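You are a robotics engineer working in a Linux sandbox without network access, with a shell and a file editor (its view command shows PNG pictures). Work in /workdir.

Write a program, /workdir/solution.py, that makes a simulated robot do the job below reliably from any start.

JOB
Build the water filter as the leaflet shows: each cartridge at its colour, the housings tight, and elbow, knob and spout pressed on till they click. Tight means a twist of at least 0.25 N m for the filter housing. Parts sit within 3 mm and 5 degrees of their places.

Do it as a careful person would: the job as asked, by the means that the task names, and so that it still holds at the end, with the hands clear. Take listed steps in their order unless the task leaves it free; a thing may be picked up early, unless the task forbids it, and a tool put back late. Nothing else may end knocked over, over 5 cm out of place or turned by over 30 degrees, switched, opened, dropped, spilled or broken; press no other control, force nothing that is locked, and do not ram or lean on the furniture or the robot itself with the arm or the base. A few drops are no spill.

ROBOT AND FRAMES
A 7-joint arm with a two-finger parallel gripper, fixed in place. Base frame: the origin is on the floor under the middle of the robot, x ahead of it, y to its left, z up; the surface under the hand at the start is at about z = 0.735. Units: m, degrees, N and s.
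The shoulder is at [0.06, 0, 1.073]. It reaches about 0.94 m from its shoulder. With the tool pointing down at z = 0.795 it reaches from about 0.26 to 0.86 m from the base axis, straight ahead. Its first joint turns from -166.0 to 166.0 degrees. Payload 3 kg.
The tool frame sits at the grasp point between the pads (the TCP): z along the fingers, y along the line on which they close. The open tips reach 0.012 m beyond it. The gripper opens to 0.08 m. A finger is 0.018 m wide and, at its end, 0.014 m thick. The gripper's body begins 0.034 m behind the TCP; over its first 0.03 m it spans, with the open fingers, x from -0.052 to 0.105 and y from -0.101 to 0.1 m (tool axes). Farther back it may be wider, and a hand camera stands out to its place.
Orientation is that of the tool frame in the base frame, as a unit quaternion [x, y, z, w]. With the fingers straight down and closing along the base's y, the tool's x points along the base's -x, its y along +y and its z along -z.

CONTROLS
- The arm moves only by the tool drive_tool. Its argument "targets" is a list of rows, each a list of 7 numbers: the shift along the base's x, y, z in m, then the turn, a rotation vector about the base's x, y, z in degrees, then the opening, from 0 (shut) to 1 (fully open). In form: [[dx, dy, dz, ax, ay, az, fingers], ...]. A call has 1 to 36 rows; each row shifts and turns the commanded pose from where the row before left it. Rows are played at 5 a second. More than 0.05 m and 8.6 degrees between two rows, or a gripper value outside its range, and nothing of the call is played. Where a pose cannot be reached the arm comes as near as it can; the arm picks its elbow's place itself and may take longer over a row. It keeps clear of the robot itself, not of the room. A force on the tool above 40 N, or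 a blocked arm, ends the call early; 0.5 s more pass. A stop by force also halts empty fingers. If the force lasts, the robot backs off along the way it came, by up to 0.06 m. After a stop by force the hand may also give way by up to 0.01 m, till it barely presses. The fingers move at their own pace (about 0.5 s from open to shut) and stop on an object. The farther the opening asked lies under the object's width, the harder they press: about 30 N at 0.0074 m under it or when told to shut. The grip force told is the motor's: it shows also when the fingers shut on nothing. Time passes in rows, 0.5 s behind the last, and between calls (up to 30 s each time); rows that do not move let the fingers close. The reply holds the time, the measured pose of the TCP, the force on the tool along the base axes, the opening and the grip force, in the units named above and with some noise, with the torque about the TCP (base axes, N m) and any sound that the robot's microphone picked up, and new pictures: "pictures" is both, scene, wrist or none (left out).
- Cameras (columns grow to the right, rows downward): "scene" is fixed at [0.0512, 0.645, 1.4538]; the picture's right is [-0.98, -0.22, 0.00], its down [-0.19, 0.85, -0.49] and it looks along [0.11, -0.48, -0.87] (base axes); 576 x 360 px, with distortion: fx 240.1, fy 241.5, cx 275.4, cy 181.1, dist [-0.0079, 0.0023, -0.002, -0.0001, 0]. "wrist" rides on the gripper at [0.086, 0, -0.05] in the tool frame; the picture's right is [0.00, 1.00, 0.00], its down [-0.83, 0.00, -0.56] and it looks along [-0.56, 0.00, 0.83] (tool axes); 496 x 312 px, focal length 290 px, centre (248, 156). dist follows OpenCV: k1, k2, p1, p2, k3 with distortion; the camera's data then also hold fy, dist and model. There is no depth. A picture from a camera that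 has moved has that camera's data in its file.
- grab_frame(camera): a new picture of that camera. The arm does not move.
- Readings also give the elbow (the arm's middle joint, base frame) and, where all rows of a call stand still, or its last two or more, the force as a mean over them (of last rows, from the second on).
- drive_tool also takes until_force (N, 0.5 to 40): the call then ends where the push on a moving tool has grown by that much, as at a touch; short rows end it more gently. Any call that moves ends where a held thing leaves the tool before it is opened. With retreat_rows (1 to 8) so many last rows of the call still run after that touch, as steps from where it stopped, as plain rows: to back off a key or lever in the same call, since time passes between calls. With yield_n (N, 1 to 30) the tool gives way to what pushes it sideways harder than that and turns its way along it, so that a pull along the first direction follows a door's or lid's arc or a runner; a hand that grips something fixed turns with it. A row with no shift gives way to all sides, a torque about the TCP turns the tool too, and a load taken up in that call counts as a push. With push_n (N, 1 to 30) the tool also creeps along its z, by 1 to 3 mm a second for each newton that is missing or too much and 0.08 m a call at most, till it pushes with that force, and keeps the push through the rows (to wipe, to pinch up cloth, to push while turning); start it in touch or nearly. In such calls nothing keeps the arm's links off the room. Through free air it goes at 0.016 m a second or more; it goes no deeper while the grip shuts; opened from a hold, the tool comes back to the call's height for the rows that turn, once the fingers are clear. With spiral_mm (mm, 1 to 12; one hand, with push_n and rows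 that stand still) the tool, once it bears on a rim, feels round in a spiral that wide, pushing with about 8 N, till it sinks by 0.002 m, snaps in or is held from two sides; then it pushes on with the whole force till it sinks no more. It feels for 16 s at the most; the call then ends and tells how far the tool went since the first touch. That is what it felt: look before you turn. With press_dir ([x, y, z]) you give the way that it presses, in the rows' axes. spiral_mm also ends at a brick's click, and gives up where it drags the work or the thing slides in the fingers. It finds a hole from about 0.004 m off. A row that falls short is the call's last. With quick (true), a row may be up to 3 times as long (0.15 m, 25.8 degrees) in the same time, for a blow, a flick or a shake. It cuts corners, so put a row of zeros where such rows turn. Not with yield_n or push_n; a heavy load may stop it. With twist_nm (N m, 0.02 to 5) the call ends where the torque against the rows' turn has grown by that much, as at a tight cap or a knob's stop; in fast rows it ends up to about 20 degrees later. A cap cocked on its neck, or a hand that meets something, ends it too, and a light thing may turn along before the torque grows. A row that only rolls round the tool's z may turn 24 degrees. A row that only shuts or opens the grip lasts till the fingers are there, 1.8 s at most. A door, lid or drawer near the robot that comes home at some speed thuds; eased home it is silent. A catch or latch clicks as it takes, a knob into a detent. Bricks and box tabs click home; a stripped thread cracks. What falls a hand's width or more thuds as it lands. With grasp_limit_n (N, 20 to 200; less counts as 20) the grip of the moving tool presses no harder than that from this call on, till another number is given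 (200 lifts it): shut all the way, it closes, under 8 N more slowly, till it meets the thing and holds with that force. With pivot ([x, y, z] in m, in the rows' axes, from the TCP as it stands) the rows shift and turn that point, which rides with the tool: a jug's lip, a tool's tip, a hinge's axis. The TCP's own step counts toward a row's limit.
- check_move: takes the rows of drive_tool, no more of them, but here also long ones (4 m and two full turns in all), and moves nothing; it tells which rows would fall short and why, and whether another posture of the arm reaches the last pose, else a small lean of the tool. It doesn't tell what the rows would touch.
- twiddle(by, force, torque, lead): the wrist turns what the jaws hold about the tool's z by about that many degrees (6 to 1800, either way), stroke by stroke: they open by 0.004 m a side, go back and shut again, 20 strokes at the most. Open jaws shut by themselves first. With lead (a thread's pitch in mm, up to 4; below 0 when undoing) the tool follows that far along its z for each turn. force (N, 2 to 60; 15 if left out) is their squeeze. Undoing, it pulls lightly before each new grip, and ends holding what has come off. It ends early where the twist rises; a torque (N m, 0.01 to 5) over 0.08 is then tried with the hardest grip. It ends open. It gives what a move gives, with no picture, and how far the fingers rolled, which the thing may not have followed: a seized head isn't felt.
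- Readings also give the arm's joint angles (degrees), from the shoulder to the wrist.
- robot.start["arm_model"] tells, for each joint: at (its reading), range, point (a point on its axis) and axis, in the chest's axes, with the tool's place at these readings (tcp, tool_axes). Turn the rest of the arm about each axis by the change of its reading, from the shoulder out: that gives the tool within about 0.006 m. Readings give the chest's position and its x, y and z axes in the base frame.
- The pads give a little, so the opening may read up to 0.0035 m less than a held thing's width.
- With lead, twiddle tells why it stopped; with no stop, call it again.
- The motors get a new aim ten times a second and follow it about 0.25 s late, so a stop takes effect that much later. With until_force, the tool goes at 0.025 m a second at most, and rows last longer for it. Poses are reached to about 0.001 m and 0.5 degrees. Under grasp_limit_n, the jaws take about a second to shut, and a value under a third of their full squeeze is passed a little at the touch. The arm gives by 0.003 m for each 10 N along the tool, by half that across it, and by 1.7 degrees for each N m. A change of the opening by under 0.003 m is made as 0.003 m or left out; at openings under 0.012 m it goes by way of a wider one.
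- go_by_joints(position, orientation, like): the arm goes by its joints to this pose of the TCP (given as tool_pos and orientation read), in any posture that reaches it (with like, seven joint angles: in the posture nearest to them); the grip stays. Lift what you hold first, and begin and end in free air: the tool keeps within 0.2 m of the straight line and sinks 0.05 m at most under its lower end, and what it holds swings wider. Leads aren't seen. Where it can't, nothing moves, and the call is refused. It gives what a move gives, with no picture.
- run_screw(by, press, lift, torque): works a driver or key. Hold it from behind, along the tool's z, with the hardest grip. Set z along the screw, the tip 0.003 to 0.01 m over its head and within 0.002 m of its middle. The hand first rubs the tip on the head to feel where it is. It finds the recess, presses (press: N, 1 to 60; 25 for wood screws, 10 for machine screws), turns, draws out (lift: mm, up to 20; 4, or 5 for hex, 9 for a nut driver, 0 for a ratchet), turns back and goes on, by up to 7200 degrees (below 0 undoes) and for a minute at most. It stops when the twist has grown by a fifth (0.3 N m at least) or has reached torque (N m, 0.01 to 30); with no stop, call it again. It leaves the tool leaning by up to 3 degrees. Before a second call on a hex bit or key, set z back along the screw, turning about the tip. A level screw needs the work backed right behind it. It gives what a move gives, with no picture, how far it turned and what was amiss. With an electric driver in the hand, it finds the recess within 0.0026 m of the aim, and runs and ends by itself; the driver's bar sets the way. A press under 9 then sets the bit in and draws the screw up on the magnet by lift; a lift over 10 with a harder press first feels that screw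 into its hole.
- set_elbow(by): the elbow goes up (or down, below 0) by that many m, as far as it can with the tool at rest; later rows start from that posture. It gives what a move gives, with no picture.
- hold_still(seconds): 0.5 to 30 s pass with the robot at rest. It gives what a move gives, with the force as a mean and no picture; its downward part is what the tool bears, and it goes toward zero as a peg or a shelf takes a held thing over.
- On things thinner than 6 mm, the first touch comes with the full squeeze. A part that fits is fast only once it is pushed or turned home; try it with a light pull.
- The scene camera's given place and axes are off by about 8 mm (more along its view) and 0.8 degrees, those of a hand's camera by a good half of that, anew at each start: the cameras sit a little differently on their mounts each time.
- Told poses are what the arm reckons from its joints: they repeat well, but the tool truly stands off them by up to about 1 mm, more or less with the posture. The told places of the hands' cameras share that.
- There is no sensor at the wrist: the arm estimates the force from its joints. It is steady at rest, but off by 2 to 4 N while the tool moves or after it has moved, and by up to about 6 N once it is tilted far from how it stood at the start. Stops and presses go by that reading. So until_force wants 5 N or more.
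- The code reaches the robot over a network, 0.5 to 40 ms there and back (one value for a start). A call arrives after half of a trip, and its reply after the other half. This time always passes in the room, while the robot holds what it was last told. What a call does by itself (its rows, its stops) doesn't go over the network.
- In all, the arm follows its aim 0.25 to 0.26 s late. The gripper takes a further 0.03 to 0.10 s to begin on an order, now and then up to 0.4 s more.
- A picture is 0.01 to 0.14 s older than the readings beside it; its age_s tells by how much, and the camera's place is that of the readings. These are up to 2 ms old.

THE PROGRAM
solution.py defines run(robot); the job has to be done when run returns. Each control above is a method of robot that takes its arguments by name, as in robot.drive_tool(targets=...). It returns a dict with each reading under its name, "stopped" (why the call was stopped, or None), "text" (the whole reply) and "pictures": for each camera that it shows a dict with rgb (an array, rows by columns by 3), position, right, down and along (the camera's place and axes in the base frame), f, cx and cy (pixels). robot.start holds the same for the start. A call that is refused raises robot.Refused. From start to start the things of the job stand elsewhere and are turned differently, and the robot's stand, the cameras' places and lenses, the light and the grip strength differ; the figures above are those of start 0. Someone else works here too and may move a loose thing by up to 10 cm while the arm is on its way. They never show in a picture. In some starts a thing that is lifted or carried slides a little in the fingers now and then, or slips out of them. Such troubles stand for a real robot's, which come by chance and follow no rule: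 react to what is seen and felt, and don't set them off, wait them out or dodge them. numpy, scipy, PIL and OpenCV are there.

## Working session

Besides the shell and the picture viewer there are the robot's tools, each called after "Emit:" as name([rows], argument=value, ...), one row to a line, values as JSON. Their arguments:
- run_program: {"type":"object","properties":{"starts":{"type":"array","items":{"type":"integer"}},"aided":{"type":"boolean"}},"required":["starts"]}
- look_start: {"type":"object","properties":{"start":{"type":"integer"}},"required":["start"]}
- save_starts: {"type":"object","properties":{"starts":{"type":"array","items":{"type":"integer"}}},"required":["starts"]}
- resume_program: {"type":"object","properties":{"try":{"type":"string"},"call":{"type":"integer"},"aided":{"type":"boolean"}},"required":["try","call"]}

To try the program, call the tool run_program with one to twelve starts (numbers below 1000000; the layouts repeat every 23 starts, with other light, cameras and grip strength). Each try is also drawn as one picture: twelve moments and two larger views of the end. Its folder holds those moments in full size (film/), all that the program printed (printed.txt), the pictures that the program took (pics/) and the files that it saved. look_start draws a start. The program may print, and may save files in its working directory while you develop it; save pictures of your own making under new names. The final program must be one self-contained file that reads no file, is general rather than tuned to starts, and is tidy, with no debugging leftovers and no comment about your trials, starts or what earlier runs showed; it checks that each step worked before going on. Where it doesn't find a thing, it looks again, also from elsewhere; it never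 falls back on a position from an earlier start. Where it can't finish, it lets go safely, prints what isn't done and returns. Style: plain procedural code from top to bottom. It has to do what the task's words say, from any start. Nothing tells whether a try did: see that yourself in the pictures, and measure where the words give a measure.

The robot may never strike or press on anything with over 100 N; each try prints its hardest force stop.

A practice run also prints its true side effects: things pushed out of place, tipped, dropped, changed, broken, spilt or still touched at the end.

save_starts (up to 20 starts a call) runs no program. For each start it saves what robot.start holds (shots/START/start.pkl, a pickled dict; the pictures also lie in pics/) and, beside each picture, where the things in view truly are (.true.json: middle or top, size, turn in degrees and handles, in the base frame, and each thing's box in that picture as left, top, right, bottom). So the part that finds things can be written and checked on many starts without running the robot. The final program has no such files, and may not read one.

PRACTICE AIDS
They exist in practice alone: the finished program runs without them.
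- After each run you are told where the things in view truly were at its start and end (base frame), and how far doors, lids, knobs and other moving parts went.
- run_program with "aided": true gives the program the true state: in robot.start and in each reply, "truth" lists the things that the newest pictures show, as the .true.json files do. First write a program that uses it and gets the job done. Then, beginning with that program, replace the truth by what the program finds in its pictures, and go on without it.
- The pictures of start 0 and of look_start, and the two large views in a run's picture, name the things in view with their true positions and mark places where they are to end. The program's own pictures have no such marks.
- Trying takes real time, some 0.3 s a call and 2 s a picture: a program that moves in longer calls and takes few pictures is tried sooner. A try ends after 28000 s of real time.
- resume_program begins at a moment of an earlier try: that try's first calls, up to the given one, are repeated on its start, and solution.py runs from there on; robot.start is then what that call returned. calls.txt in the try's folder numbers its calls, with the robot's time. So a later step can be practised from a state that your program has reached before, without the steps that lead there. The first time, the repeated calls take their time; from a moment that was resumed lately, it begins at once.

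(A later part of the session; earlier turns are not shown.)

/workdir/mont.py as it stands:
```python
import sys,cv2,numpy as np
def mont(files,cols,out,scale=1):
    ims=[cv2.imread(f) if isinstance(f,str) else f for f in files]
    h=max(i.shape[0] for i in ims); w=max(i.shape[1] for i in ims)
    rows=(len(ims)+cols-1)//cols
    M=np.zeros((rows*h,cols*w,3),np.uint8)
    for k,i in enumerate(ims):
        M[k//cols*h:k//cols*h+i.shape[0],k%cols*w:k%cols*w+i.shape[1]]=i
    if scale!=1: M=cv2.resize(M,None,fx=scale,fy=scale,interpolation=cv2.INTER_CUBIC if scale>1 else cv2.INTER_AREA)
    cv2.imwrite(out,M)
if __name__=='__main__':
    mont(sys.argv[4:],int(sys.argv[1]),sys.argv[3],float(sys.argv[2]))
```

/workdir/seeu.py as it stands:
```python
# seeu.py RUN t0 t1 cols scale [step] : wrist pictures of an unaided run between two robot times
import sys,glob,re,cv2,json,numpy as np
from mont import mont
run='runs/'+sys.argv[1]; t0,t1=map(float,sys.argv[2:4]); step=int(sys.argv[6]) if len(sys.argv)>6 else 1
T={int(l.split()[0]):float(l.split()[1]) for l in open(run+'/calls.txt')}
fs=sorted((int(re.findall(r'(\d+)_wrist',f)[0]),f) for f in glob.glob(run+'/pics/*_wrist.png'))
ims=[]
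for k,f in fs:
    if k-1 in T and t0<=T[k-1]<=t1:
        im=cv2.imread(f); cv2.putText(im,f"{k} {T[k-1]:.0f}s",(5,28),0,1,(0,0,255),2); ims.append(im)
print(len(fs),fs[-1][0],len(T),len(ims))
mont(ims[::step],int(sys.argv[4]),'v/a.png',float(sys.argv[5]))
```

Emit:
run_program(starts=[212,213,214,215,216,217,218,219,220,221,222,248])

```text
start 212: the program ran to its end; ended at 1782 s after 730 calls; force stops 0; side effects: none; picture: runs/051_start212/film.png
truly, at the start (base frame, m): filter base middle [0.651, 0.424, 0.783], turned -45.0 degrees; housing seal middle [0.443, 0.441, 0.762], turned -45.0 degrees; sediment cartridge middle [0.853, 0.126, 0.796], turned 138.0 degrees; housing seal middle [0.506, 0.378, 0.762], turned -45.0 degrees; carbon cartridge middle [0.681, 0.108, 0.796], turned -115.0 degrees; housing seal middle [0.568, 0.316, 0.762], turned -45.0 degrees; mineral cartridge middle [0.824, 0.044, 0.784], turned -85.0 degrees; filter housing middle [0.494, 0.658, 0.774], turned 100.0 degrees; filter housing middle [0.421, 0.545, 0.808], turned -45.0 degrees; filter housing middle [0.28, 0.517, 0.773], turned -112.0 degrees; spout middle [0.841, 0.237, 0.845], turned -85.0 degrees; tap knob middle [0.682, 0.216, 0.756], turned 148.0 degrees; inlet elbow middle [0.656, 0.271, 0.76], turned 54.0 degrees
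truly, at the end (base frame, m): filter base middle [0.651, 0.424, 0.783], turned -45.0 degrees; housing seal middle [0.715, 0.36, 0.784], turned -65.0 degrees; sediment cartridge middle [0.587, 0.487, 0.848], turned -165.0 degrees; carbon cartridge middle [0.651, 0.424, 0.848], turned -88.0 degrees; mineral cartridge middle [0.715, 0.36, 0.848], turned -74.0 degrees; filter housing middle [0.714, 0.36, 0.848], turned -8.0 degrees; filter housing middle [0.587, 0.487, 0.848], turned -65.0 degrees; filter housing middle [0.651, 0.424, 0.848], turned -112.0 degrees; spout middle [0.757, 0.308, 0.867], turned -45.0 degrees; tap knob middle [0.743, 0.294, 0.791], turned 103.0 degrees; inlet elbow middle [0.536, 0.539, 0.797], turned -45.0 degrees
Slipped out of the fingers: housing
Slipped out of the fingers: elbow
The water filter is built.

start 213: the program ran to its end; ended at 2427 s after 977 calls; force stops 3, the hardest at 41 N; side effects: none; picture: runs/051_start213/film.png
truly, at the start (base frame, m): filter base middle [0.651, 0.495, 0.783], turned -45.0 degrees; housing seal middle [0.443, 0.511, 0.762], turned -45.0 degrees; sediment cartridge middle [0.893, 0.187, 0.784], turned 166.0 degrees; housing seal middle [0.506, 0.449, 0.762], turned -45.0 degrees; carbon cartridge middle [0.689, 0.176, 0.796], turned 40.0 degrees; housing seal middle [0.568, 0.387, 0.762], turned -45.0 degrees; mineral cartridge middle [0.812, 0.121, 0.784], turned 23.0 degrees; filter housing middle [0.518, 0.746, 0.774], turned 32.0 degrees; filter housing middle [0.421, 0.616, 0.808], turned -45.0 degrees; filter housing middle [0.328, 0.596, 0.774], turned 4.0 degrees; spout middle [0.841, 0.308, 0.845], turned -85.0 degrees; tap knob middle [0.669,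 0.269, 0.756], turned 156.0 degrees; inlet elbow middle [0.63, 0.326, 0.763], turned -135.0 degrees
truly, at the end (base frame, m): filter base middle [0.651, 0.497, 0.783], turned -45.0 degrees; sediment cartridge middle [0.588, 0.56, 0.848], turned -120.0 degrees; housing seal middle [0.588, 0.561, 0.784], turned -38.0 degrees; carbon cartridge middle [0.652, 0.497, 0.848], turned 60.0 degrees; housing seal middle [0.652, 0.498, 0.784], turned -49.0 degrees; mineral cartridge middle [0.715, 0.433, 0.848], turned 41.0 degrees; filter housing middle [0.715, 0.433, 0.848], turned 68.0 degrees; filter housing middle [0.587, 0.56, 0.848], turned -63.0 degrees; filter housing middle [0.651, 0.497, 0.848], turned 67.0 degrees; spout middle [0.757, 0.381, 0.867], turned -45.0 degrees; tap knob middle [0.743, 0.367, 0.791], turned 146.0 degrees; inlet elbow middle [0.536, 0.611, 0.797], turned -46.0 degrees
Slipped out of the fingers: elbow
Slipped out of the fingers: elbow
The water filter is built.

start 214: the program ran to its end; ended at 1787 s after 771 calls; force stops 0; side effects: none; picture: runs/051_start214/film.png
truly, at the start (base frame, m): filter base middle [0.641, 0.499, 0.783], turned -46.0 degrees; housing seal middle [0.408, 0.476, 0.762], turned -45.0 degrees; sediment cartridge middle [0.821, 0.18, 0.796], turned -116.0 degrees; housing seal middle [0.47, 0.414, 0.762], turned -45.0 degrees; carbon cartridge middle [0.635, 0.165, 0.796], turned -165.0 degrees; housing seal middle [0.532, 0.351, 0.762], turned -45.0 degrees; mineral cartridge middle [0.803, 0.088, 0.784], turned 100.0 degrees; filter housing middle [0.486, 0.703, 0.774], turned 5.0 degrees; filter housing middle [0.378, 0.572, 0.774], turned 55.0 degrees; filter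 housing middle [0.279, 0.613, 0.773], turned 135.0 degrees; spout middle [0.806, 0.273, 0.845], turned -85.0 degrees; tap knob middle [0.63, 0.233, 0.756], turned -134.0 degrees; inlet elbow middle [0.594, 0.29, 0.763], turned -135.0 degrees; seal rest middle [0.47, 0.414, 0.753], turned -45.0 degrees
truly, at the end (base frame, m): filter base middle [0.641, 0.498, 0.783], turned -46.0 degrees; sediment cartridge middle [0.578, 0.563, 0.848], turned -131.0 degrees; housing seal middle [0.579, 0.563, 0.784], turned -38.0 degrees; carbon cartridge middle [0.642, 0.498, 0.848], turned -50.0 degrees; housing seal middle [0.641, 0.498, 0.784], turned -46.0 degrees; mineral cartridge middle [0.705, 0.434, 0.848], turned 112.0 degrees; filter housing middle [0.704, 0.434, 0.848], turned -88.0 degrees; filter housing middle [0.579, 0.563, 0.848], turned 69.0 degrees; filter housing middle [0.641, 0.498, 0.848], turned 58.0 degrees; spout middle [0.746, 0.381, 0.867], turned -46.0 degrees; tap knob middle [0.732, 0.367, 0.791], turned -156.0 degrees; inlet elbow middle [0.528, 0.615, 0.797], turned -46.0 degrees; seal rest middle [0.468, 0.415, 0.753], turned -45.0 degrees
Slipped out of the fingers: seal
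Slipped out of the fingers: housing
Slipped out of the fingers: housing
The water filter is built.

start 215: the program ran to its end; ended at 1549 s after 645 calls; force stops 0; side effects: none; picture: runs/051_start215/film.png
truly, at the start (base frame, m): filter base middle [0.71, -0.16, 0.783], turned -90.0 degrees; housing seal middle [0.575, -0.002, 0.762], turned -90.0 degrees; sediment cartridge middle [0.593, -0.539, 0.784], turned 160.0 degrees; housing seal middle [0.575, -0.09, 0.762], turned -90.0 degrees; carbon cartridge middle [0.535, -0.417, 0.796], turned 134.0 degrees; housing seal middle [0.575, -0.178, 0.762], turned -90.0 degrees; mineral cartridge middle [0.487, -0.513, 0.784], turned 41.0 degrees; filter housing middle [0.804, 0.155, 0.774], turned 137.0 degrees; filter housing middle [0.645, 0.131, 0.774], turned 36.0 degrees; filter housing middle [0.549, 0.178, 0.774], turned -180.0 degrees; spout middle [0.712, -0.427, 0.845], turned -130.0 degrees; tap knob middle [0.57, -0.32, 0.756], turned -90.0 degrees; inlet elbow middle [0.576, -0.265, 0.763], turned 180.0 degrees
truly, at the end (base frame, m): filter base middle [0.71, -0.161, 0.783], turned -90.0 degrees; housing seal middle [0.709, -0.25, 0.784], turned -106.0 degrees; sediment cartridge middle [0.71, -0.071, 0.848], turned -163.0 degrees; housing seal middle [0.709, -0.071, 0.784], turned -101.0 degrees; carbon cartridge middle [0.709, -0.161, 0.848], turned 157.0 degrees; housing seal middle [0.709, -0.161, 0.784], turned -101.0 degrees; mineral cartridge middle [0.71, -0.251, 0.848], turned 69.0 degrees; filter housing middle [0.71, -0.161, 0.848], turned -128.0 degrees; filter housing middle [0.709, -0.071, 0.848], turned -106.0 degrees; filter housing middle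 [0.71, -0.251, 0.848], turned -90.0 degrees; spout middle [0.702, -0.318, 0.867], turned -90.0 degrees; tap knob middle [0.683, -0.318, 0.791], turned -122.0 degrees; inlet elbow middle [0.709, 0.002, 0.797], turned -90.0 degrees
truly, parts that move: grounds drawer slides from 0 (shut) to 80 (open) mm: -0 at the start, -0 to -0 on the way, -0 at the end
The water filter is built.

start 216: the program ran to its end; ended at 1610 s after 694 calls; force stops 0; side effects: none; picture: runs/051_start216/film.png
truly, at the start (base frame, m): filter base middle [0.642, 0.416, 0.783], turned -44.0 degrees; housing seal middle [0.434, 0.428, 0.762], turned -44.0 degrees; sediment cartridge middle [0.893, 0.038, 0.752], turned 39.0 degrees; housing seal middle [0.498, 0.367, 0.762], turned -44.0 degrees; carbon cartridge middle [0.575, 0.089, 0.752], turned -45.0 degrees; housing seal middle [0.561, 0.306, 0.762], turned -44.0 degrees; mineral cartridge middle [0.819, -0.032, 0.751], turned 46.0 degrees; filter housing middle [0.327, 0.685, 0.768], turned 139.0 degrees; filter housing middle [0.41, 0.533, 0.808], turned -44.0 degrees; filter housing middle [0.325, 0.57, 0.774], turned -118.0 degrees; spout middle [0.835, 0.232, 0.845], turned -84.0 degrees; tap knob middle [0.683, 0.203, 0.756], turned 8.0 degrees; inlet elbow middle [0.624, 0.246, 0.763], turned -134.0 degrees; seal rest middle [0.498, 0.367, 0.753], turned -44.0 degrees; walnut pastry board middle [0.614, 0.387, 0.741], turned -44.0 degrees
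truly, at the end (base frame, m): filter base middle [0.642, 0.415, 0.783], turned -44.0 degrees; housing seal middle [0.706, 0.352, 0.784], turned -100.0 degrees; sediment cartridge middle [0.577, 0.478, 0.848], turned 23.0 degrees; housing seal middle [0.577, 0.477, 0.784], turned -49.0 degrees; carbon cartridge middle [0.641, 0.414, 0.848], turned -10.0 degrees; housing seal middle [0.642, 0.414, 0.784], turned -52.0 degrees; mineral cartridge middle [0.707, 0.352, 0.848], turned -59.0 degrees; filter housing middle [0.642, 0.415, 0.848], turned -23.0 degrees; filter housing middle [0.577, 0.477, 0.848], turned -60.0 degrees; filter housing middle [0.706, 0.352, 0.848], turned -175.0 degrees; spout middle [0.749, 0.3, 0.867], turned -44.0 degrees; tap knob middle [0.736, 0.286, 0.791], turned -37.0 degrees; inlet elbow middle [0.525, 0.528, 0.797], turned -45.0 degrees; seal rest middle [0.498, 0.368, 0.753], turned -44.0 degrees; walnut pastry board middle [0.614, 0.387, 0.741], turned -44.0 degrees
The water filter is built.

start 217: the program ran to its end; ended at 1720 s after 712 calls; force stops 0; side effects: none; picture: runs/051_start217/film.png
truly, at the start (base frame, m): filter base middle [0.573, 0.482, 0.783], turned -44.0 degrees; housing seal middle [0.373, 0.511, 0.762], turned -45.0 degrees; sediment cartridge middle [0.862, 0.162, 0.751], turned 44.0 degrees; housing seal middle [0.435, 0.449, 0.762], turned -45.0 degrees; carbon cartridge middle [0.541, 0.151, 0.751], turned 135.0 degrees; housing seal middle [0.497, 0.387, 0.762], turned -45.0 degrees; mineral cartridge middle [0.714, 0.175, 0.796], turned 26.0 degrees; filter housing middle [0.277, 0.748, 0.769], turned 135.0 degrees; filter housing middle [0.35, 0.616, 0.808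], turned -45.0 degrees; filter housing middle [0.236, 0.644, 0.774], turned 135.0 degrees; spout middle [0.77, 0.308, 0.845], turned -85.0 degrees; tap knob middle [0.594, 0.283, 0.756], turned -45.0 degrees; inlet elbow middle [0.564, 0.329, 0.76], turned 69.0 degrees; seal rest middle [0.435, 0.449, 0.753], turned -45.0 degrees; walnut pastry board middle [0.552, 0.467, 0.741], turned -45.0 degrees; spout stand middle [0.806, 0.311, 0.762], turned -45.0 degrees
truly, at the end (base frame, m): filter base middle [0.573, 0.482, 0.783], turned -44.0 degrees; housing seal middle [0.637, 0.42, 0.784], turned -47.0 degrees; sediment cartridge middle [0.508, 0.545, 0.848], turned 158.0 degrees; carbon cartridge middle [0.572, 0.482, 0.848], turned -156.0 degrees; housing seal middle [0.573, 0.483, 0.784], turned -60.0 degrees; mineral cartridge middle [0.637, 0.42, 0.848], turned 44.0 degrees; filter housing middle [0.573, 0.482, 0.848], turned -53.0 degrees; filter housing middle [0.508, 0.545, 0.848], turned -67.0 degrees; filter housing middle [0.637, 0.42, 0.848], turned -29.0 degrees; spout middle [0.681, 0.368, 0.867], turned -44.0 degrees; tap knob middle [0.667, 0.354, 0.791], turned -92.0 degrees; inlet elbow middle [0.456, 0.595, 0.797], turned -44.0 degrees; seal rest middle [0.436, 0.448, 0.753], turned -45.0 degrees; walnut pastry board middle [0.552, 0.467, 0.741], turned -45.0 degrees; spout stand middle [0.807, 0.309, 0.762], turned -44.0 degrees
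The water filter is built.

start 218: the program ran to its end; ended at 2587 s after 1080 calls; force stops 0; side effects: none; picture: runs/051_start218/film.png
truly, at the start (base frame, m): filter base middle [0.701, 0.484, 0.783], turned -50.0 degrees; housing seal middle [0.479, 0.476, 0.762], turned -45.0 degrees; sediment cartridge middle [0.93, 0.151, 0.784], turned 44.0 degrees; housing seal middle [0.541, 0.414, 0.762], turned -45.0 degrees; carbon cartridge middle [0.716, 0.17, 0.796], turned -58.0 degrees; housing seal middle [0.603, 0.351, 0.762], turned -45.0 degrees; mineral cartridge middle [0.762, 0.034, 0.784], turned -75.0 degrees; filter housing middle [0.423, 0.774, 0.768], turned 135.0 degrees; filter housing middle [0.456, 0.581, 0.808], turned -45.0 degrees; filter housing middle [0.368, 0.629, 0.774], turned 135.0 degrees; spout middle [0.876, 0.273, 0.845], turned -85.0 degrees; tap knob middle [0.7, 0.247, 0.756], turned -45.0 degrees; inlet elbow middle [0.685, 0.32, 0.76], turned 141.0 degrees
truly, at the end (base frame, m): filter base middle [0.702, 0.484, 0.783], turned -50.0 degrees; housing seal middle [0.648, 0.549, 0.8], turned 135.0 degrees; sediment cartridge middle [0.93, 0.151, 0.784], turned 44.0 degrees; carbon cartridge middle [0.716, 0.17, 0.796], turned -58.0 degrees; housing seal middle [0.643, 0.553, 0.79], turned -50.0 degrees; mineral cartridge middle [0.762, 0.034, 0.784], turned -75.0 degrees; filter housing middle [0.422, 0.774, 0.768], turned 135.0 degrees; filter housing middle [0.456, 0.581, 0.808], turned -45.0 degrees; filter housing middle [0.367, 0.629, 0.774], turned 135.0 degrees; spout middle [0.908, 0.233, 0.844], turned -16.0 degrees; tap knob middle [0.7, 0.247, 0.756], turned -45.0 degrees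; inlet elbow middle [0.685, 0.32, 0.76], turned 141.0 degrees
Not done: seal, seal, sediment, carbon, mineral, housing, housing, housing, elbow, knob, spout

start 219: the program ran to its end; ended at 1858 s after 791 calls; force stops 0; side effects: none; picture: runs/051_start219/film.png
truly, at the start (base frame, m): filter base middle [0.615, 0.46, 0.783], turned -45.0 degrees; housing seal middle [0.408, 0.476, 0.762], turned -45.0 degrees; sediment cartridge middle [0.792, 0.184, 0.796], turned -45.0 degrees; housing seal middle [0.47, 0.414, 0.762], turned -45.0 degrees; carbon cartridge middle [0.706, 0.185, 0.796], turned 77.0 degrees; housing seal middle [0.532, 0.351, 0.762], turned -45.0 degrees; mineral cartridge middle [0.827, 0.111, 0.784], turned -24.0 degrees; filter housing middle [0.412, 0.708, 0.774], turned 111.0 degrees; filter housing middle [0.373, 0.615, 0.774], turned -73.0 degrees; filter housing middle [0.261, 0.586, 0.774], turned -120.0 degrees; spout middle [0.806, 0.273, 0.845], turned -85.0 degrees; tap knob middle [0.666, 0.235, 0.756], turned 98.0 degrees; inlet elbow middle [0.594, 0.29, 0.763], turned -135.0 degrees; seal rest middle [0.47, 0.414, 0.753], turned -45.0 degrees; walnut pastry board middle [0.587, 0.431, 0.741], turned -45.0 degrees
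truly, at the end (base frame, m): filter base middle [0.615, 0.459, 0.783], turned -45.0 degrees; housing seal middle [0.678, 0.394, 0.784], turned -43.0 degrees; sediment cartridge middle [0.551, 0.523, 0.848], turned -58.0 degrees; housing seal middle [0.552, 0.522, 0.784], turned -49.0 degrees; carbon cartridge middle [0.615, 0.458, 0.848], turned 101.0 degrees; housing seal middle [0.615, 0.459, 0.784], turned -47.0 degrees; mineral cartridge middle [0.678, 0.395, 0.848], turned 29.0 degrees; filter housing middle [0.678, 0.395, 0.848], turned -1.0 degrees; filter housing middle [0.551, 0.523, 0.848], turned -89.0 degrees; filter housing middle [0.615, 0.459, 0.848], turned -105.0 degrees; spout middle [0.72, 0.342, 0.867], turned -45.0 degrees; tap knob middle [0.706, 0.328, 0.791], turned 51.0 degrees; inlet elbow middle [0.5, 0.575, 0.797], turned -45.0 degrees; seal rest middle [0.472, 0.413, 0.753], turned -45.0 degrees; walnut pastry board middle [0.587, 0.431, 0.741], turned -45.0 degrees
Slipped out of the fingers: elbow
The water filter is built.

start 220: the program ran to its end; ended at 1736 s after 727 calls; force stops 0; side effects: none; picture: runs/051_start220/film.png
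truly, at the start (base frame, m): filter base middle [0.686, 0.459, 0.783], turned -45.0 degrees; housing seal middle [0.479, 0.476, 0.762], turned -45.0 degrees; sediment cartridge middle [0.891, 0.062, 0.751], turned 22.0 degrees; housing seal middle [0.541, 0.414, 0.762], turned -45.0 degrees; carbon cartridge middle [0.737, 0.155, 0.796], turned -83.0 degrees; housing seal middle [0.603, 0.351, 0.762], turned -45.0 degrees; mineral cartridge middle [0.856, 0.023, 0.752], turned -142.0 degrees; filter housing middle [0.514, 0.699, 0.774], turned 146.0 degrees; filter housing middle [0.483, 0.591, 0.774], turned -156.0 degrees; filter housing middle [0.354, 0.529, 0.774], turned -57.0 degrees; spout middle [0.876, 0.272, 0.845], turned -85.0 degrees; tap knob middle [0.7, 0.247, 0.756], turned -45.0 degrees; inlet elbow middle [0.665, 0.29, 0.763], turned -135.0 degrees
truly, at the end (base frame, m): filter base middle [0.686, 0.46, 0.783], turned -45.0 degrees; housing seal middle [0.75, 0.396, 0.784], turned 130.0 degrees; sediment cartridge middle [0.623, 0.524, 0.848], turned 170.0 degrees; housing seal middle [0.623, 0.523, 0.784], turned -42.0 degrees; carbon cartridge middle [0.687, 0.459, 0.848], turned -59.0 degrees; housing seal middle [0.686, 0.46, 0.784], turned -60.0 degrees; mineral cartridge middle [0.75, 0.396, 0.848], turned 45.0 degrees; filter housing middle [0.75, 0.396, 0.848], turned 121.0 degrees; filter housing middle [0.686, 0.46, 0.848], turned 54.0 degrees; filter housing middle [0.623, 0.523, 0.848], turned 69.0 degrees; spout middle [0.792, 0.343, 0.867], turned -45.0 degrees; tap knob middle [0.778, 0.329, 0.791], turned -90.0 degrees; inlet elbow middle [0.572, 0.575, 0.797], turned -46.0 degrees
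The water filter is built.

start 221: the program ran to its end; ended at 1544 s after 677 calls; force stops 0; side effects: none; picture: runs/051_start221/film.png
truly, at the start (base frame, m): filter base middle [0.728, 0.342, 0.783], turned -45.0 degrees; housing seal middle [0.521, 0.357, 0.762], turned -45.0 degrees; sediment cartridge middle [0.956, -0.004, 0.784], turned -108.0 degrees; housing seal middle [0.583, 0.295, 0.762], turned -45.0 degrees; carbon cartridge middle [0.81, 0.098, 0.796], turned -59.0 degrees; housing seal middle [0.645, 0.233, 0.762], turned -45.0 degrees; mineral cartridge middle [0.858, -0.022, 0.796], turned -125.0 degrees; filter housing middle [0.458, 0.62, 0.769], turned 135.0 degrees; filter housing middle [0.498, 0.462, 0.808], turned -45.0 degrees; filter housing middle [0.421, 0.514, 0.773], turned 135.0 degrees; spout middle [0.919, 0.155, 0.845], turned -85.0 degrees; tap knob middle [0.742, 0.129, 0.756], turned -45.0 degrees; inlet elbow middle [0.707, 0.172, 0.763], turned -135.0 degrees; seal rest middle [0.583, 0.295, 0.753], turned -45.0 degrees
truly, at the end (base frame, m): filter base middle [0.728, 0.341, 0.783], turned -45.0 degrees; sediment cartridge middle [0.665, 0.405, 0.848], turned -166.0 degrees; housing seal middle [0.665, 0.404, 0.784], turned -63.0 degrees; carbon cartridge middle [0.728, 0.341, 0.848], turned -30.0 degrees; mineral cartridge middle [0.792, 0.278, 0.848], turned -116.0 degrees; filter housing middle [0.728, 0.341, 0.848], turned 24.0 degrees; filter housing middle [0.664, 0.404, 0.848], turned -65.0 degrees; filter housing middle [0.792, 0.277, 0.848], turned 68.0 degrees; spout middle [0.834, 0.225, 0.867], turned -45.0 degrees; tap knob middle [0.82, 0.211, 0.791], turned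 -71.0 degrees; inlet elbow middle [0.613, 0.456, 0.797], turned -45.0 degrees; seal rest middle [0.582, 0.295, 0.753], turned -45.0 degrees
The water filter is built.

start 222: the program ran to its end; ended at 1685 s after 709 calls; force stops 0; side effects: none; picture: runs/051_start222/film.png
truly, at the start (base frame, m): filter base middle [0.651, 0.495, 0.783], turned -45.0 degrees; housing seal middle [0.443, 0.511, 0.762], turned -45.0 degrees; sediment cartridge middle [0.827, 0.219, 0.796], turned -45.0 degrees; housing seal middle [0.506, 0.449, 0.762], turned -45.0 degrees; carbon cartridge middle [0.663, 0.162, 0.784], turned -67.0 degrees; housing seal middle [0.568, 0.387, 0.762], turned -45.0 degrees; mineral cartridge middle [0.771, 0.182, 0.796], turned 149.0 degrees; filter housing middle [0.434, 0.762, 0.774], turned 44.0 degrees; filter housing middle [0.46, 0.644, 0.774], turned -143.0 degrees; filter housing middle [0.34, 0.589, 0.774], turned 11.0 degrees; spout middle [0.841, 0.308, 0.845], turned -85.0 degrees; tap knob middle [0.671, 0.265, 0.756], turned -120.0 degrees; inlet elbow middle [0.655, 0.356, 0.76], turned -23.0 degrees; seal rest middle [0.506, 0.449, 0.753], turned -45.0 degrees; walnut pastry board middle [0.622, 0.467, 0.741], turned -45.0 degrees
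truly, at the end (base frame, m): filter base middle [0.652, 0.494, 0.783], turned -45.0 degrees; housing seal middle [0.715, 0.43, 0.784], turned -41.0 degrees; sediment cartridge middle [0.589, 0.558, 0.848], turned -58.0 degrees; housing seal middle [0.588, 0.557, 0.784], turned -50.0 degrees; carbon cartridge middle [0.652, 0.494, 0.848], turned 63.0 degrees; housing seal middle [0.651, 0.494, 0.784], turned -45.0 degrees; mineral cartridge middle [0.715, 0.43, 0.848], turned 168.0 degrees; filter housing middle [0.715, 0.43, 0.848], turned 69.0 degrees; filter housing middle [0.588, 0.558, 0.848], turned 113.0 degrees; filter housing middle [0.652, 0.494, 0.848], turned 67.0 degrees; spout middle [0.757, 0.378, 0.867], turned -45.0 degrees; tap knob middle [0.743, 0.364, 0.791], turned -104.0 degrees; inlet elbow middle [0.537, 0.609, 0.797], turned -45.0 degrees; seal rest middle [0.51, 0.444, 0.753], turned -45.0 degrees; walnut pastry board middle [0.623, 0.467, 0.741], turned -45.0 degrees
The water filter is built.

start 248: the program ran to its end; ended at 1795 s after 720 calls; force stops 0; side effects: none; picture: runs/051_start248/film.png
truly, at the start (base frame, m): filter base middle [0.629, 0.465, 0.783], turned 121.0 degrees; housing seal middle [0.408, 0.476, 0.762], turned -45.0 degrees; sediment cartridge middle [0.784, 0.159, 0.796], turned 12.0 degrees; housing seal middle [0.47, 0.414, 0.762], turned -45.0 degrees; carbon cartridge middle [0.611, 0.141, 0.784], turned -61.0 degrees; housing seal middle [0.532, 0.351, 0.762], turned -45.0 degrees; mineral cartridge middle [0.716, 0.035, 0.784], turned 93.0 degrees; filter housing middle [0.3, 0.734, 0.762], turned -115.0 degrees; filter housing middle [0.385, 0.581, 0.808], turned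 -45.0 degrees; filter housing middle [0.297, 0.539, 0.774], turned 15.0 degrees; spout middle [0.806, 0.273, 0.845], turned -85.0 degrees; tap knob middle [0.629, 0.247, 0.756], turned -45.0 degrees; inlet elbow middle [0.603, 0.301, 0.76], turned 50.0 degrees; seal rest middle [0.47, 0.414, 0.753], turned -45.0 degrees
truly, at the end (base frame, m): filter base middle [0.629, 0.465, 0.783], turned 121.0 degrees; housing seal middle [0.583, 0.542, 0.784], turned -74.0 degrees; sediment cartridge middle [0.675, 0.387, 0.848], turned 0.0 degrees; housing seal middle [0.63, 0.465, 0.784], turned -42.0 degrees; carbon cartridge middle [0.629, 0.464, 0.848], turned 9.0 degrees; housing seal middle [0.676, 0.388, 0.784], turned -83.0 degrees; mineral cartridge middle [0.583, 0.542, 0.848], turned 132.0 degrees; filter housing middle [0.583, 0.542, 0.848], turned -139.0 degrees; filter housing middle [0.675, 0.388, 0.848], turned -86.0 degrees; filter housing middle [0.629, 0.465, 0.848], turned 8.0 degrees; spout middle [0.555, 0.604, 0.867], turned 121.0 degrees; tap knob middle [0.573, 0.614, 0.791], turned 179.0 degrees; inlet elbow middle [0.712, 0.325, 0.797], turned 120.0 degrees; seal rest middle [0.473, 0.412, 0.753], turned -45.0 degrees
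The water filter is built.
```

```bash
cd /workdir && cp solution.py final_v3.py
python seeu.py 051_start218 70 420 8 0.38
```

```text
501 1143 1080 52
```

View /workdir/v/a.png

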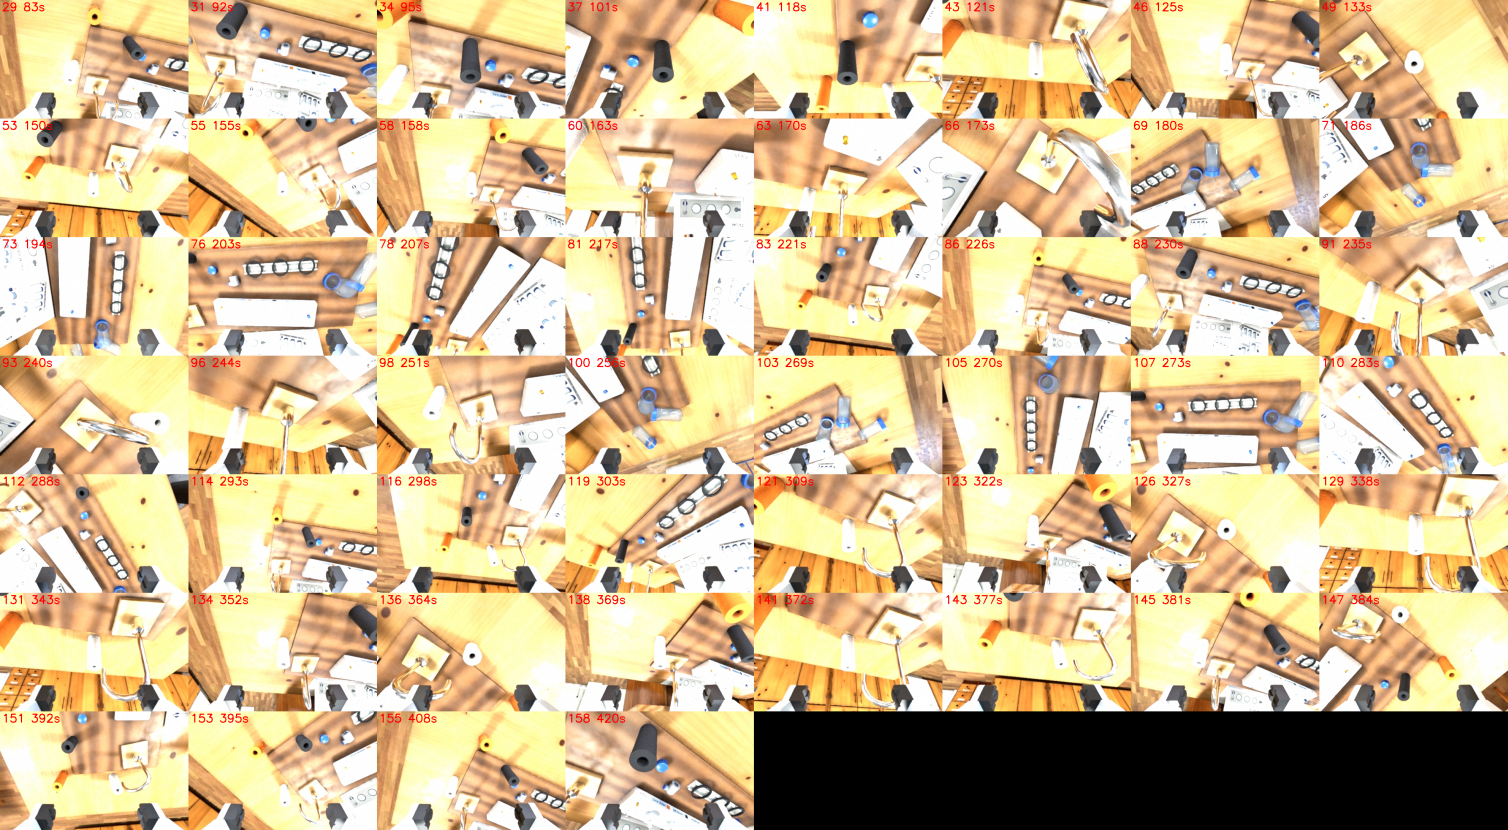

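```bash
cd /workdir && cmp solution.py final_v3.py && echo same && wc -l src/*.py && cat src/50_pictures.py
```

```text
same
    79 src/10_frames.py
   103 src/20_parts.py
   120 src/30_arm.py
   169 src/40_motion.py
   202 src/50_pictures.py
   313 src/60_finding.py
   213 src/65_looking.py
   307 src/70_planning.py
   211 src/80_handling.py
   260 src/85_fitting.py
   115 src/90_run.py
    94 src/dev.py
    45 src/exp_seal.py
    31 src/exp_survey.py
  2262 total

# ---------------------------------------------------------------------------- pictures

FINGER_EDGES = np.array([[(9, side * 49.1, z), (0, 0, 1)] for side in (-1, 1) for z in range(-4, 8)] +
                        [[(9, side * y, 9), (0, 1, 0)] for side in (-1, 1) for y in np.arange(41, 47, 0.5)],
                        float).transpose(1, 0, 2)


def read_picture(reply):
    """The wrist picture of a reply, the tool's pose, and a mask of the pixels that the fingers leave free."""
    picture = reply['pictures']['wrist']
    axes = np.eye(4)
    axes[:3, :3] = Rotation.from_matrix(np.array([picture[axis] for axis in ('right', 'down', 'along')]).T).as_matrix()
    tool = axes @ inverse(CAMERA_MOUNT)
    tool[:3, 3] = 1000 * np.array(reply['tool_pos'])
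    rgb = np.asarray(picture['rgb'], np.float32) / 255
    view = {'rgb': rgb, 'tool': tool, 'focal': picture['f'], 'centre': np.array([picture['cx'], picture['cy']]) - 0.5,
            'free': np.ones(rgb.shape[:2], np.float32)}
    for side in (-1, 1):
        corners = box_points((-12, 12), side * (500 * reply['gripper_width'] + np.array([-5, 24])), (-20, 14))
        paint(view['free'], project(view, CAMERA_MOUNT, corners), 0)
    return view


def paint(image, pixels, value):
    cv2.fillConvexPoly(image, cv2.convexHull(np.round(np.clip(pixels, -2e4, 2e4)).astype(np.int32)), value)


def camera_of(job, view):
    return view['tool'] @ job['mount']


def project(view, camera, points):
    local = (points - camera[:3, 3]) @ camera[:3, :3]
    return local[..., :2] / np.maximum(local[..., 2:], 1.0) * view['focal'] + view['centre']


def sample(image, pixels):
    """Values of an image between its pixels; zero outside it."""
    flat = pixels.reshape(-1, 2)
    rows = np.resize(flat, (len(flat) // 1000 + 1, 1000, 2)).astype(np.float32)
    values = cv2.remap(image, rows, None, cv2.INTER_LINEAR).reshape((-1,) + image.shape[2:])
    return values[:len(flat)].reshape(pixels.shape[:-1] + image.shape[2:])


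def slab_span(origin, directions, half):
    directions = np.where(np.abs(directions) < 1e-9, 1e-9, directions)
    a, b = (-half - origin) / directions, (half - origin) / directions
    return np.minimum(a, b), np.maximum(a, b)


def round_span(origin, directions, radius):
    a, b = np.sum(directions ** 2, 1) + 1e-12, directions @ origin
    square = b * b - a * (origin @ origin - radius ** 2)
    root = np.sqrt(np.maximum(square, 0))
    return np.where(square > 0, (-b - root) / a, np.inf), np.where(square > 0, (-b + root) / a, -np.inf)


def hidden(eye, points, solids, swell):
    """Which points lie behind one of the solids, each taken larger by swell."""
    behind = np.zeros(len(points), bool)
    for solid in solids:
        origin = (eye - solid['pose'][:3, 3]) @ solid['pose'][:3, :3]
        directions = (points - eye) @ solid['pose'][:3, :3]
        half = np.array(solid['half']) + swell - solid.get('rounding', 0) / 3
        if len(half) == 3:
            enter, leave = slab_span(origin, directions, half)
            enter, leave = enter.max(1), leave.min(1)
        else:
            enter, leave = slab_span(origin[2], directions[:, 2], half[1])
            first, last = round_span(origin[:2], directions[:, :2], half[0])
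            enter, leave = np.maximum(enter, first), np.minimum(leave, last)
            if solid['bore']:
                first, last = round_span(origin[:2], directions[:, :2], solid['bore'] - swell)
                enter = np.where((first <= enter) & (last > enter), last, enter)
        behind |= (enter < leave) & (enter < 1) & (leave > 0)
    return behind


def outline(solid, eye):
    """Points on the edges that a solid shows to an eye, and the way in which each edge runs."""
    eye = carry(inverse(solid['pose']), eye)
    points, runs = [np.zeros((0, 3))], [np.zeros((0, 3))]
    if len(solid['half']) == 3:
        rounding, axes = solid['rounding'], np.eye(3)
        half = np.array(solid['half']) - rounding
        for k, a, b in zip(*grid(range(3), (-1, 1), (-1, 1))):
            faces = np.array([a * axes[k - 1], b * axes[k - 2]])
            corner = faces.sum(0) * half
            if half[k] > 8 and np.prod(faces @ (eye - corner) - rounding) < 0:
                out = unit(np.cross(axes[k], eye - corner))
                along = np.linspace(-0.92, 0.92, int(half[k] / 5) + 2)[:, None] * half[k] * axes[k]
                points.append(corner + rounding * out * np.sign(out @ faces.sum(0)) + along)
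                runs.append(np.tile(axes[k], (len(along), 1)))
    else:
        radius, half = solid['half']
        if 'sides' in solid['edges'] and np.hypot(*eye[:2]) > 1.5 * radius:
            heights = np.linspace(-0.8, 0.8, int(half / 2) + 2) * half
            for sign in (-1, 1):
                angle = np.arctan2(eye[1], eye[0]) + sign * np.arccos(radius / np.hypot(*eye[:2]))
                points.append([radius * np.cos(angle), radius * np.sin(angle), 0] + heights[:, None] * UP)
                runs.append(np.tile(UP, (len(heights), 1)))
        for name, height in (('foot', -half), ('top', half)):
            for rim in (radius, solid['bore'])[:1 + ('bore' in solid['edges'])] * (name in solid['edges']):
                angle = np.linspace(0, 2 * np.pi, int(rim) + 14, endpoint=False)
                points.append(np.c_[rim * np.cos(angle), rim * np.sin(angle), np.full(len(angle), height)])
                runs.append(np.c_[-np.sin(angle), np.cos(angle), 0 * angle])
    return carry(solid['pose'], np.vstack(points)), np.vstack(runs) @ solid['pose'][:3, :3].T


def visible_outline(thing, others, view, camera):
    own = solids_of([thing])
    points, runs = map(np.vstack, zip(*[outline(solid, camera[:3, 3]) for solid in own]))
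    pixels = project(view, camera, points)
    inside = (np.abs(pixels - view['centre']) < view['centre'] - 4).all(1) & (sample(view['free'], pixels) > 0.99)
    points, runs = points[inside], runs[inside]
    if len(points):
        sight = np.linspace(points[0], camera[:3, 3], 8)
        covers = [solid for solid in others if gaps(sight, [solid]).min() < np.ptp(points, axis=0).sum() + 40]
        clear = ~hidden(camera[:3, 3], points, own, -0.3) & ~hidden(camera[:3, 3], points, covers, 1.0)
        points, runs = points[clear], runs[clear]
    return points, runs


def find_edges(view, camera, points, runs, window):
    """Offset in pixels from each model edge to the picture's edge near it, its weight, and its gradient in space."""
    pixels = project(view, camera, points)
    normals = unit(project(view, camera, points + 0.1 * runs) - pixels)[:, ::-1] * [1, -1]
    offsets = np.arange(-window - 1, window + 1.01, 0.25)
    profile = sample(view['rgb'], pixels[:, None] + offsets[:, None] * normals[:, None])
    slope = np.linalg.norm(profile[:, 6:] - profile[:, :-6], axis=2)
    offsets = offsets[3:-3]
    peaks = (slope[:, 1:-1] >= slope[:, :-2]) & (slope[:, 1:-1] >= slope[:, 2:])
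    best = np.argmax(peaks * slope[:, 1:-1] * np.exp(-0.5 * (offsets[1:-1] / window) ** 2), 1) + 1
    rows = np.arange(len(points))
    strength = slope[rows, best] * peaks[rows, best - 1]
    crest = np.maximum(slope - 0.7 * slope[rows, best, None], 0) * (np.abs(offsets - offsets[best, None]) < 1.1) + 1e-9
    local = (points - camera[:3, 3]) @ camera[:3, :3]
    gradient = np.c_[normals, -np.sum(normals * local[:, :2], 1) / local[:, 2]] * view['focal'] / local[:, 2:]
    return crest @ offsets / crest.sum(1), np.clip((strength - 0.025) / 0.08, 0, 1), gradient @ camera[:3, :3].T


def leverage(frame, points, gradient):
    """How far edges move in the picture for a shift along, and a turn about, each axis of a frame."""
    turning = np.radians(np.cross(points - frame[:3, 3], gradient))
    return np.c_[gradient @ frame[:3, :3], turning @ frame[:3, :3]]


def nudge(values):
    return shift(*values[:3]) @ turn(*values[3:])


def fit(job, views, things, leeway, windows=(5, 3, 2, 1.5, 1.5), frames=None, fingers=None):
    """Moves things till their outlines lie on the pictures' edges.

    leeway tells how far each is expected to shift along and turn about the axes of its frame.
    Given a picture of the open fingers, it also moves the camera on its mount.
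    Returns for each thing the share of its visible outline that has found an edge.
    """
    frames = frames or [shift(*solids_of([thing])[0]['pose'][:3, 3]) for thing in things]
    starts, mount = [thing['pose'] for thing in things], job['mount']
    mount_leeway = [1e-4] * 6 if fingers is None else [5, 5, 5, 0.6, 0.6, 0.6]
    stiffness = 1 / np.r_[np.tile(leeway, len(things)), mount_leeway] ** 2
    values = np.zeros(len(stiffness))
    for window in windows:
        blocks, owners = [], []
        for index, thing in enumerate(things):
            others = solids_of([other for other in things_but(job, thing, job['held']) if other['kind'] != 'board'])
            frame = frames[index] @ shift(*values[6 * index:6 * index + 3])
            for view in views:
                camera = camera_of(job, view)
                points, runs = visible_outline(thing, others, view, camera)
                if len(points) > 5:
                    offset, weight, gradient = find_edges(view, camera, points, runs, window)
                    rows = np.zeros((len(points), len(values)))
                    rows[:, 6 * index:6 * index + 6] = leverage(frame, points, gradient)
                    rows[:, -6:] = -leverage(camera, points, gradient)
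                    blocks.append(np.c_[rows, offset, weight])
                    owners += [index] * len(points)
        if not blocks:
            return [0.0] * len(things)
        if fingers is not None and window <= 5:
            offset, weight, gradient = find_edges(fingers, job['mount'], *FINGER_EDGES, window)
            rows = np.zeros((len(offset), len(values)))
            rows[:, -6:] = -leverage(job['mount'], FINGER_EDGES[0], gradient)
            blocks.append(np.c_[rows, offset, 4 * weight])
            owners += [-1] * len(offset)
        table = np.vstack(blocks)
        rows, offset, weight = table[:, :-2], table[:, -2], table[:, -1]
        step = np.zeros(len(values))
        for _ in range(8):
            trust = weight / (1 + ((offset - rows @ step) / (window / 3)) ** 2)
            pull = rows.T @ (trust * offset) - stiffness * values
            step = np.linalg.solve(rows.T * trust @ rows + np.diag(stiffness), pull)
        values += step
        job['mount'] = mount @ nudge(values[-6:])
        for thing, frame, start, change in zip(things, frames, starts, values.reshape(-1, 6)):
            thing['pose'] = frame @ nudge(change) @ inverse(frame) @ start
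    found = (np.abs(offset - rows @ step) < 0.9) & (weight > 0.2)
    return [found[np.array(owners) == index].sum() / max(owners.count(index), 20) for index in range(len(things))]
```

```bash
cd /workdir && ls -d */ | tail -30; ls runs 2>/dev/null | tail -20; cat seeu.py; cat build.sh
```

```text
__pycache__/
pics/
runs/
shots/
src/
src_bak1/
src_bak10/
src_bak11/
src_bak12/
src_bak13/
src_bak2/
src_bak3/
src_bak4/
src_bak5/
src_bak6/
src_bak7/
src_bak8/
src_bak9/
start0/
v/
050_start204
050_start205
050_start206
050_start207
050_start208
050_start209
050_start210
050_start211
051_start212
051_start213
051_start214
051_start215
051_start216
051_start217
051_start218
051_start219
051_start220
051_start221
051_start222
051_start248
# seeu.py RUN t0 t1 cols scale [step] : wrist pictures of an unaided run between two robot times
import sys,glob,re,cv2,json,numpy as np
from mont import mont
run='runs/'+sys.argv[1]; t0,t1=map(float,sys.argv[2:4]); step=int(sys.argv[6]) if len(sys.argv)>6 else 1
T={int(l.split()[0]):float(l.split()[1]) for l in open(run+'/calls.txt')}
fs=sorted((int(re.findall(r'(\d+)_wrist',f)[0]),f) for f in glob.glob(run+'/pics/*_wrist.png'))
ims=[]
for k,f in fs:
    if k-1 in T and t0<=T[k-1]<=t1:
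        im=cv2.imread(f); cv2.putText(im,f"{k} {T[k-1]:.0f}s",(5,28),0,1,(0,0,255),2); ims.append(im)
print(len(fs),fs[-1][0],len(T),len(ims))
mont(ims[::step],int(sys.argv[4]),'v/a.png',float(sys.argv[5]))
#!/bin/bash
cd /workdir
case $1 in
 final) cat src/[0-9]*.py | grep -v '# DEBUG' > solution.py;;
 dev) cat src/[0-9]*.py src/dev.py > solution.py;;
 drops) (cat src/[0-9]*.py src/dev.py; echo "DROPS = $2") > solution.py;;
 resume) (cat src/[0-9]*.py src/dev.py; echo "RESUME = ('/workdir/runs/$2', $3); DROPS = ${4:-dict()}") > solution.py;;
 *) cat "$@" src/dev.py > solution.py;;
esac
python3 -m py_compile solution.py
```

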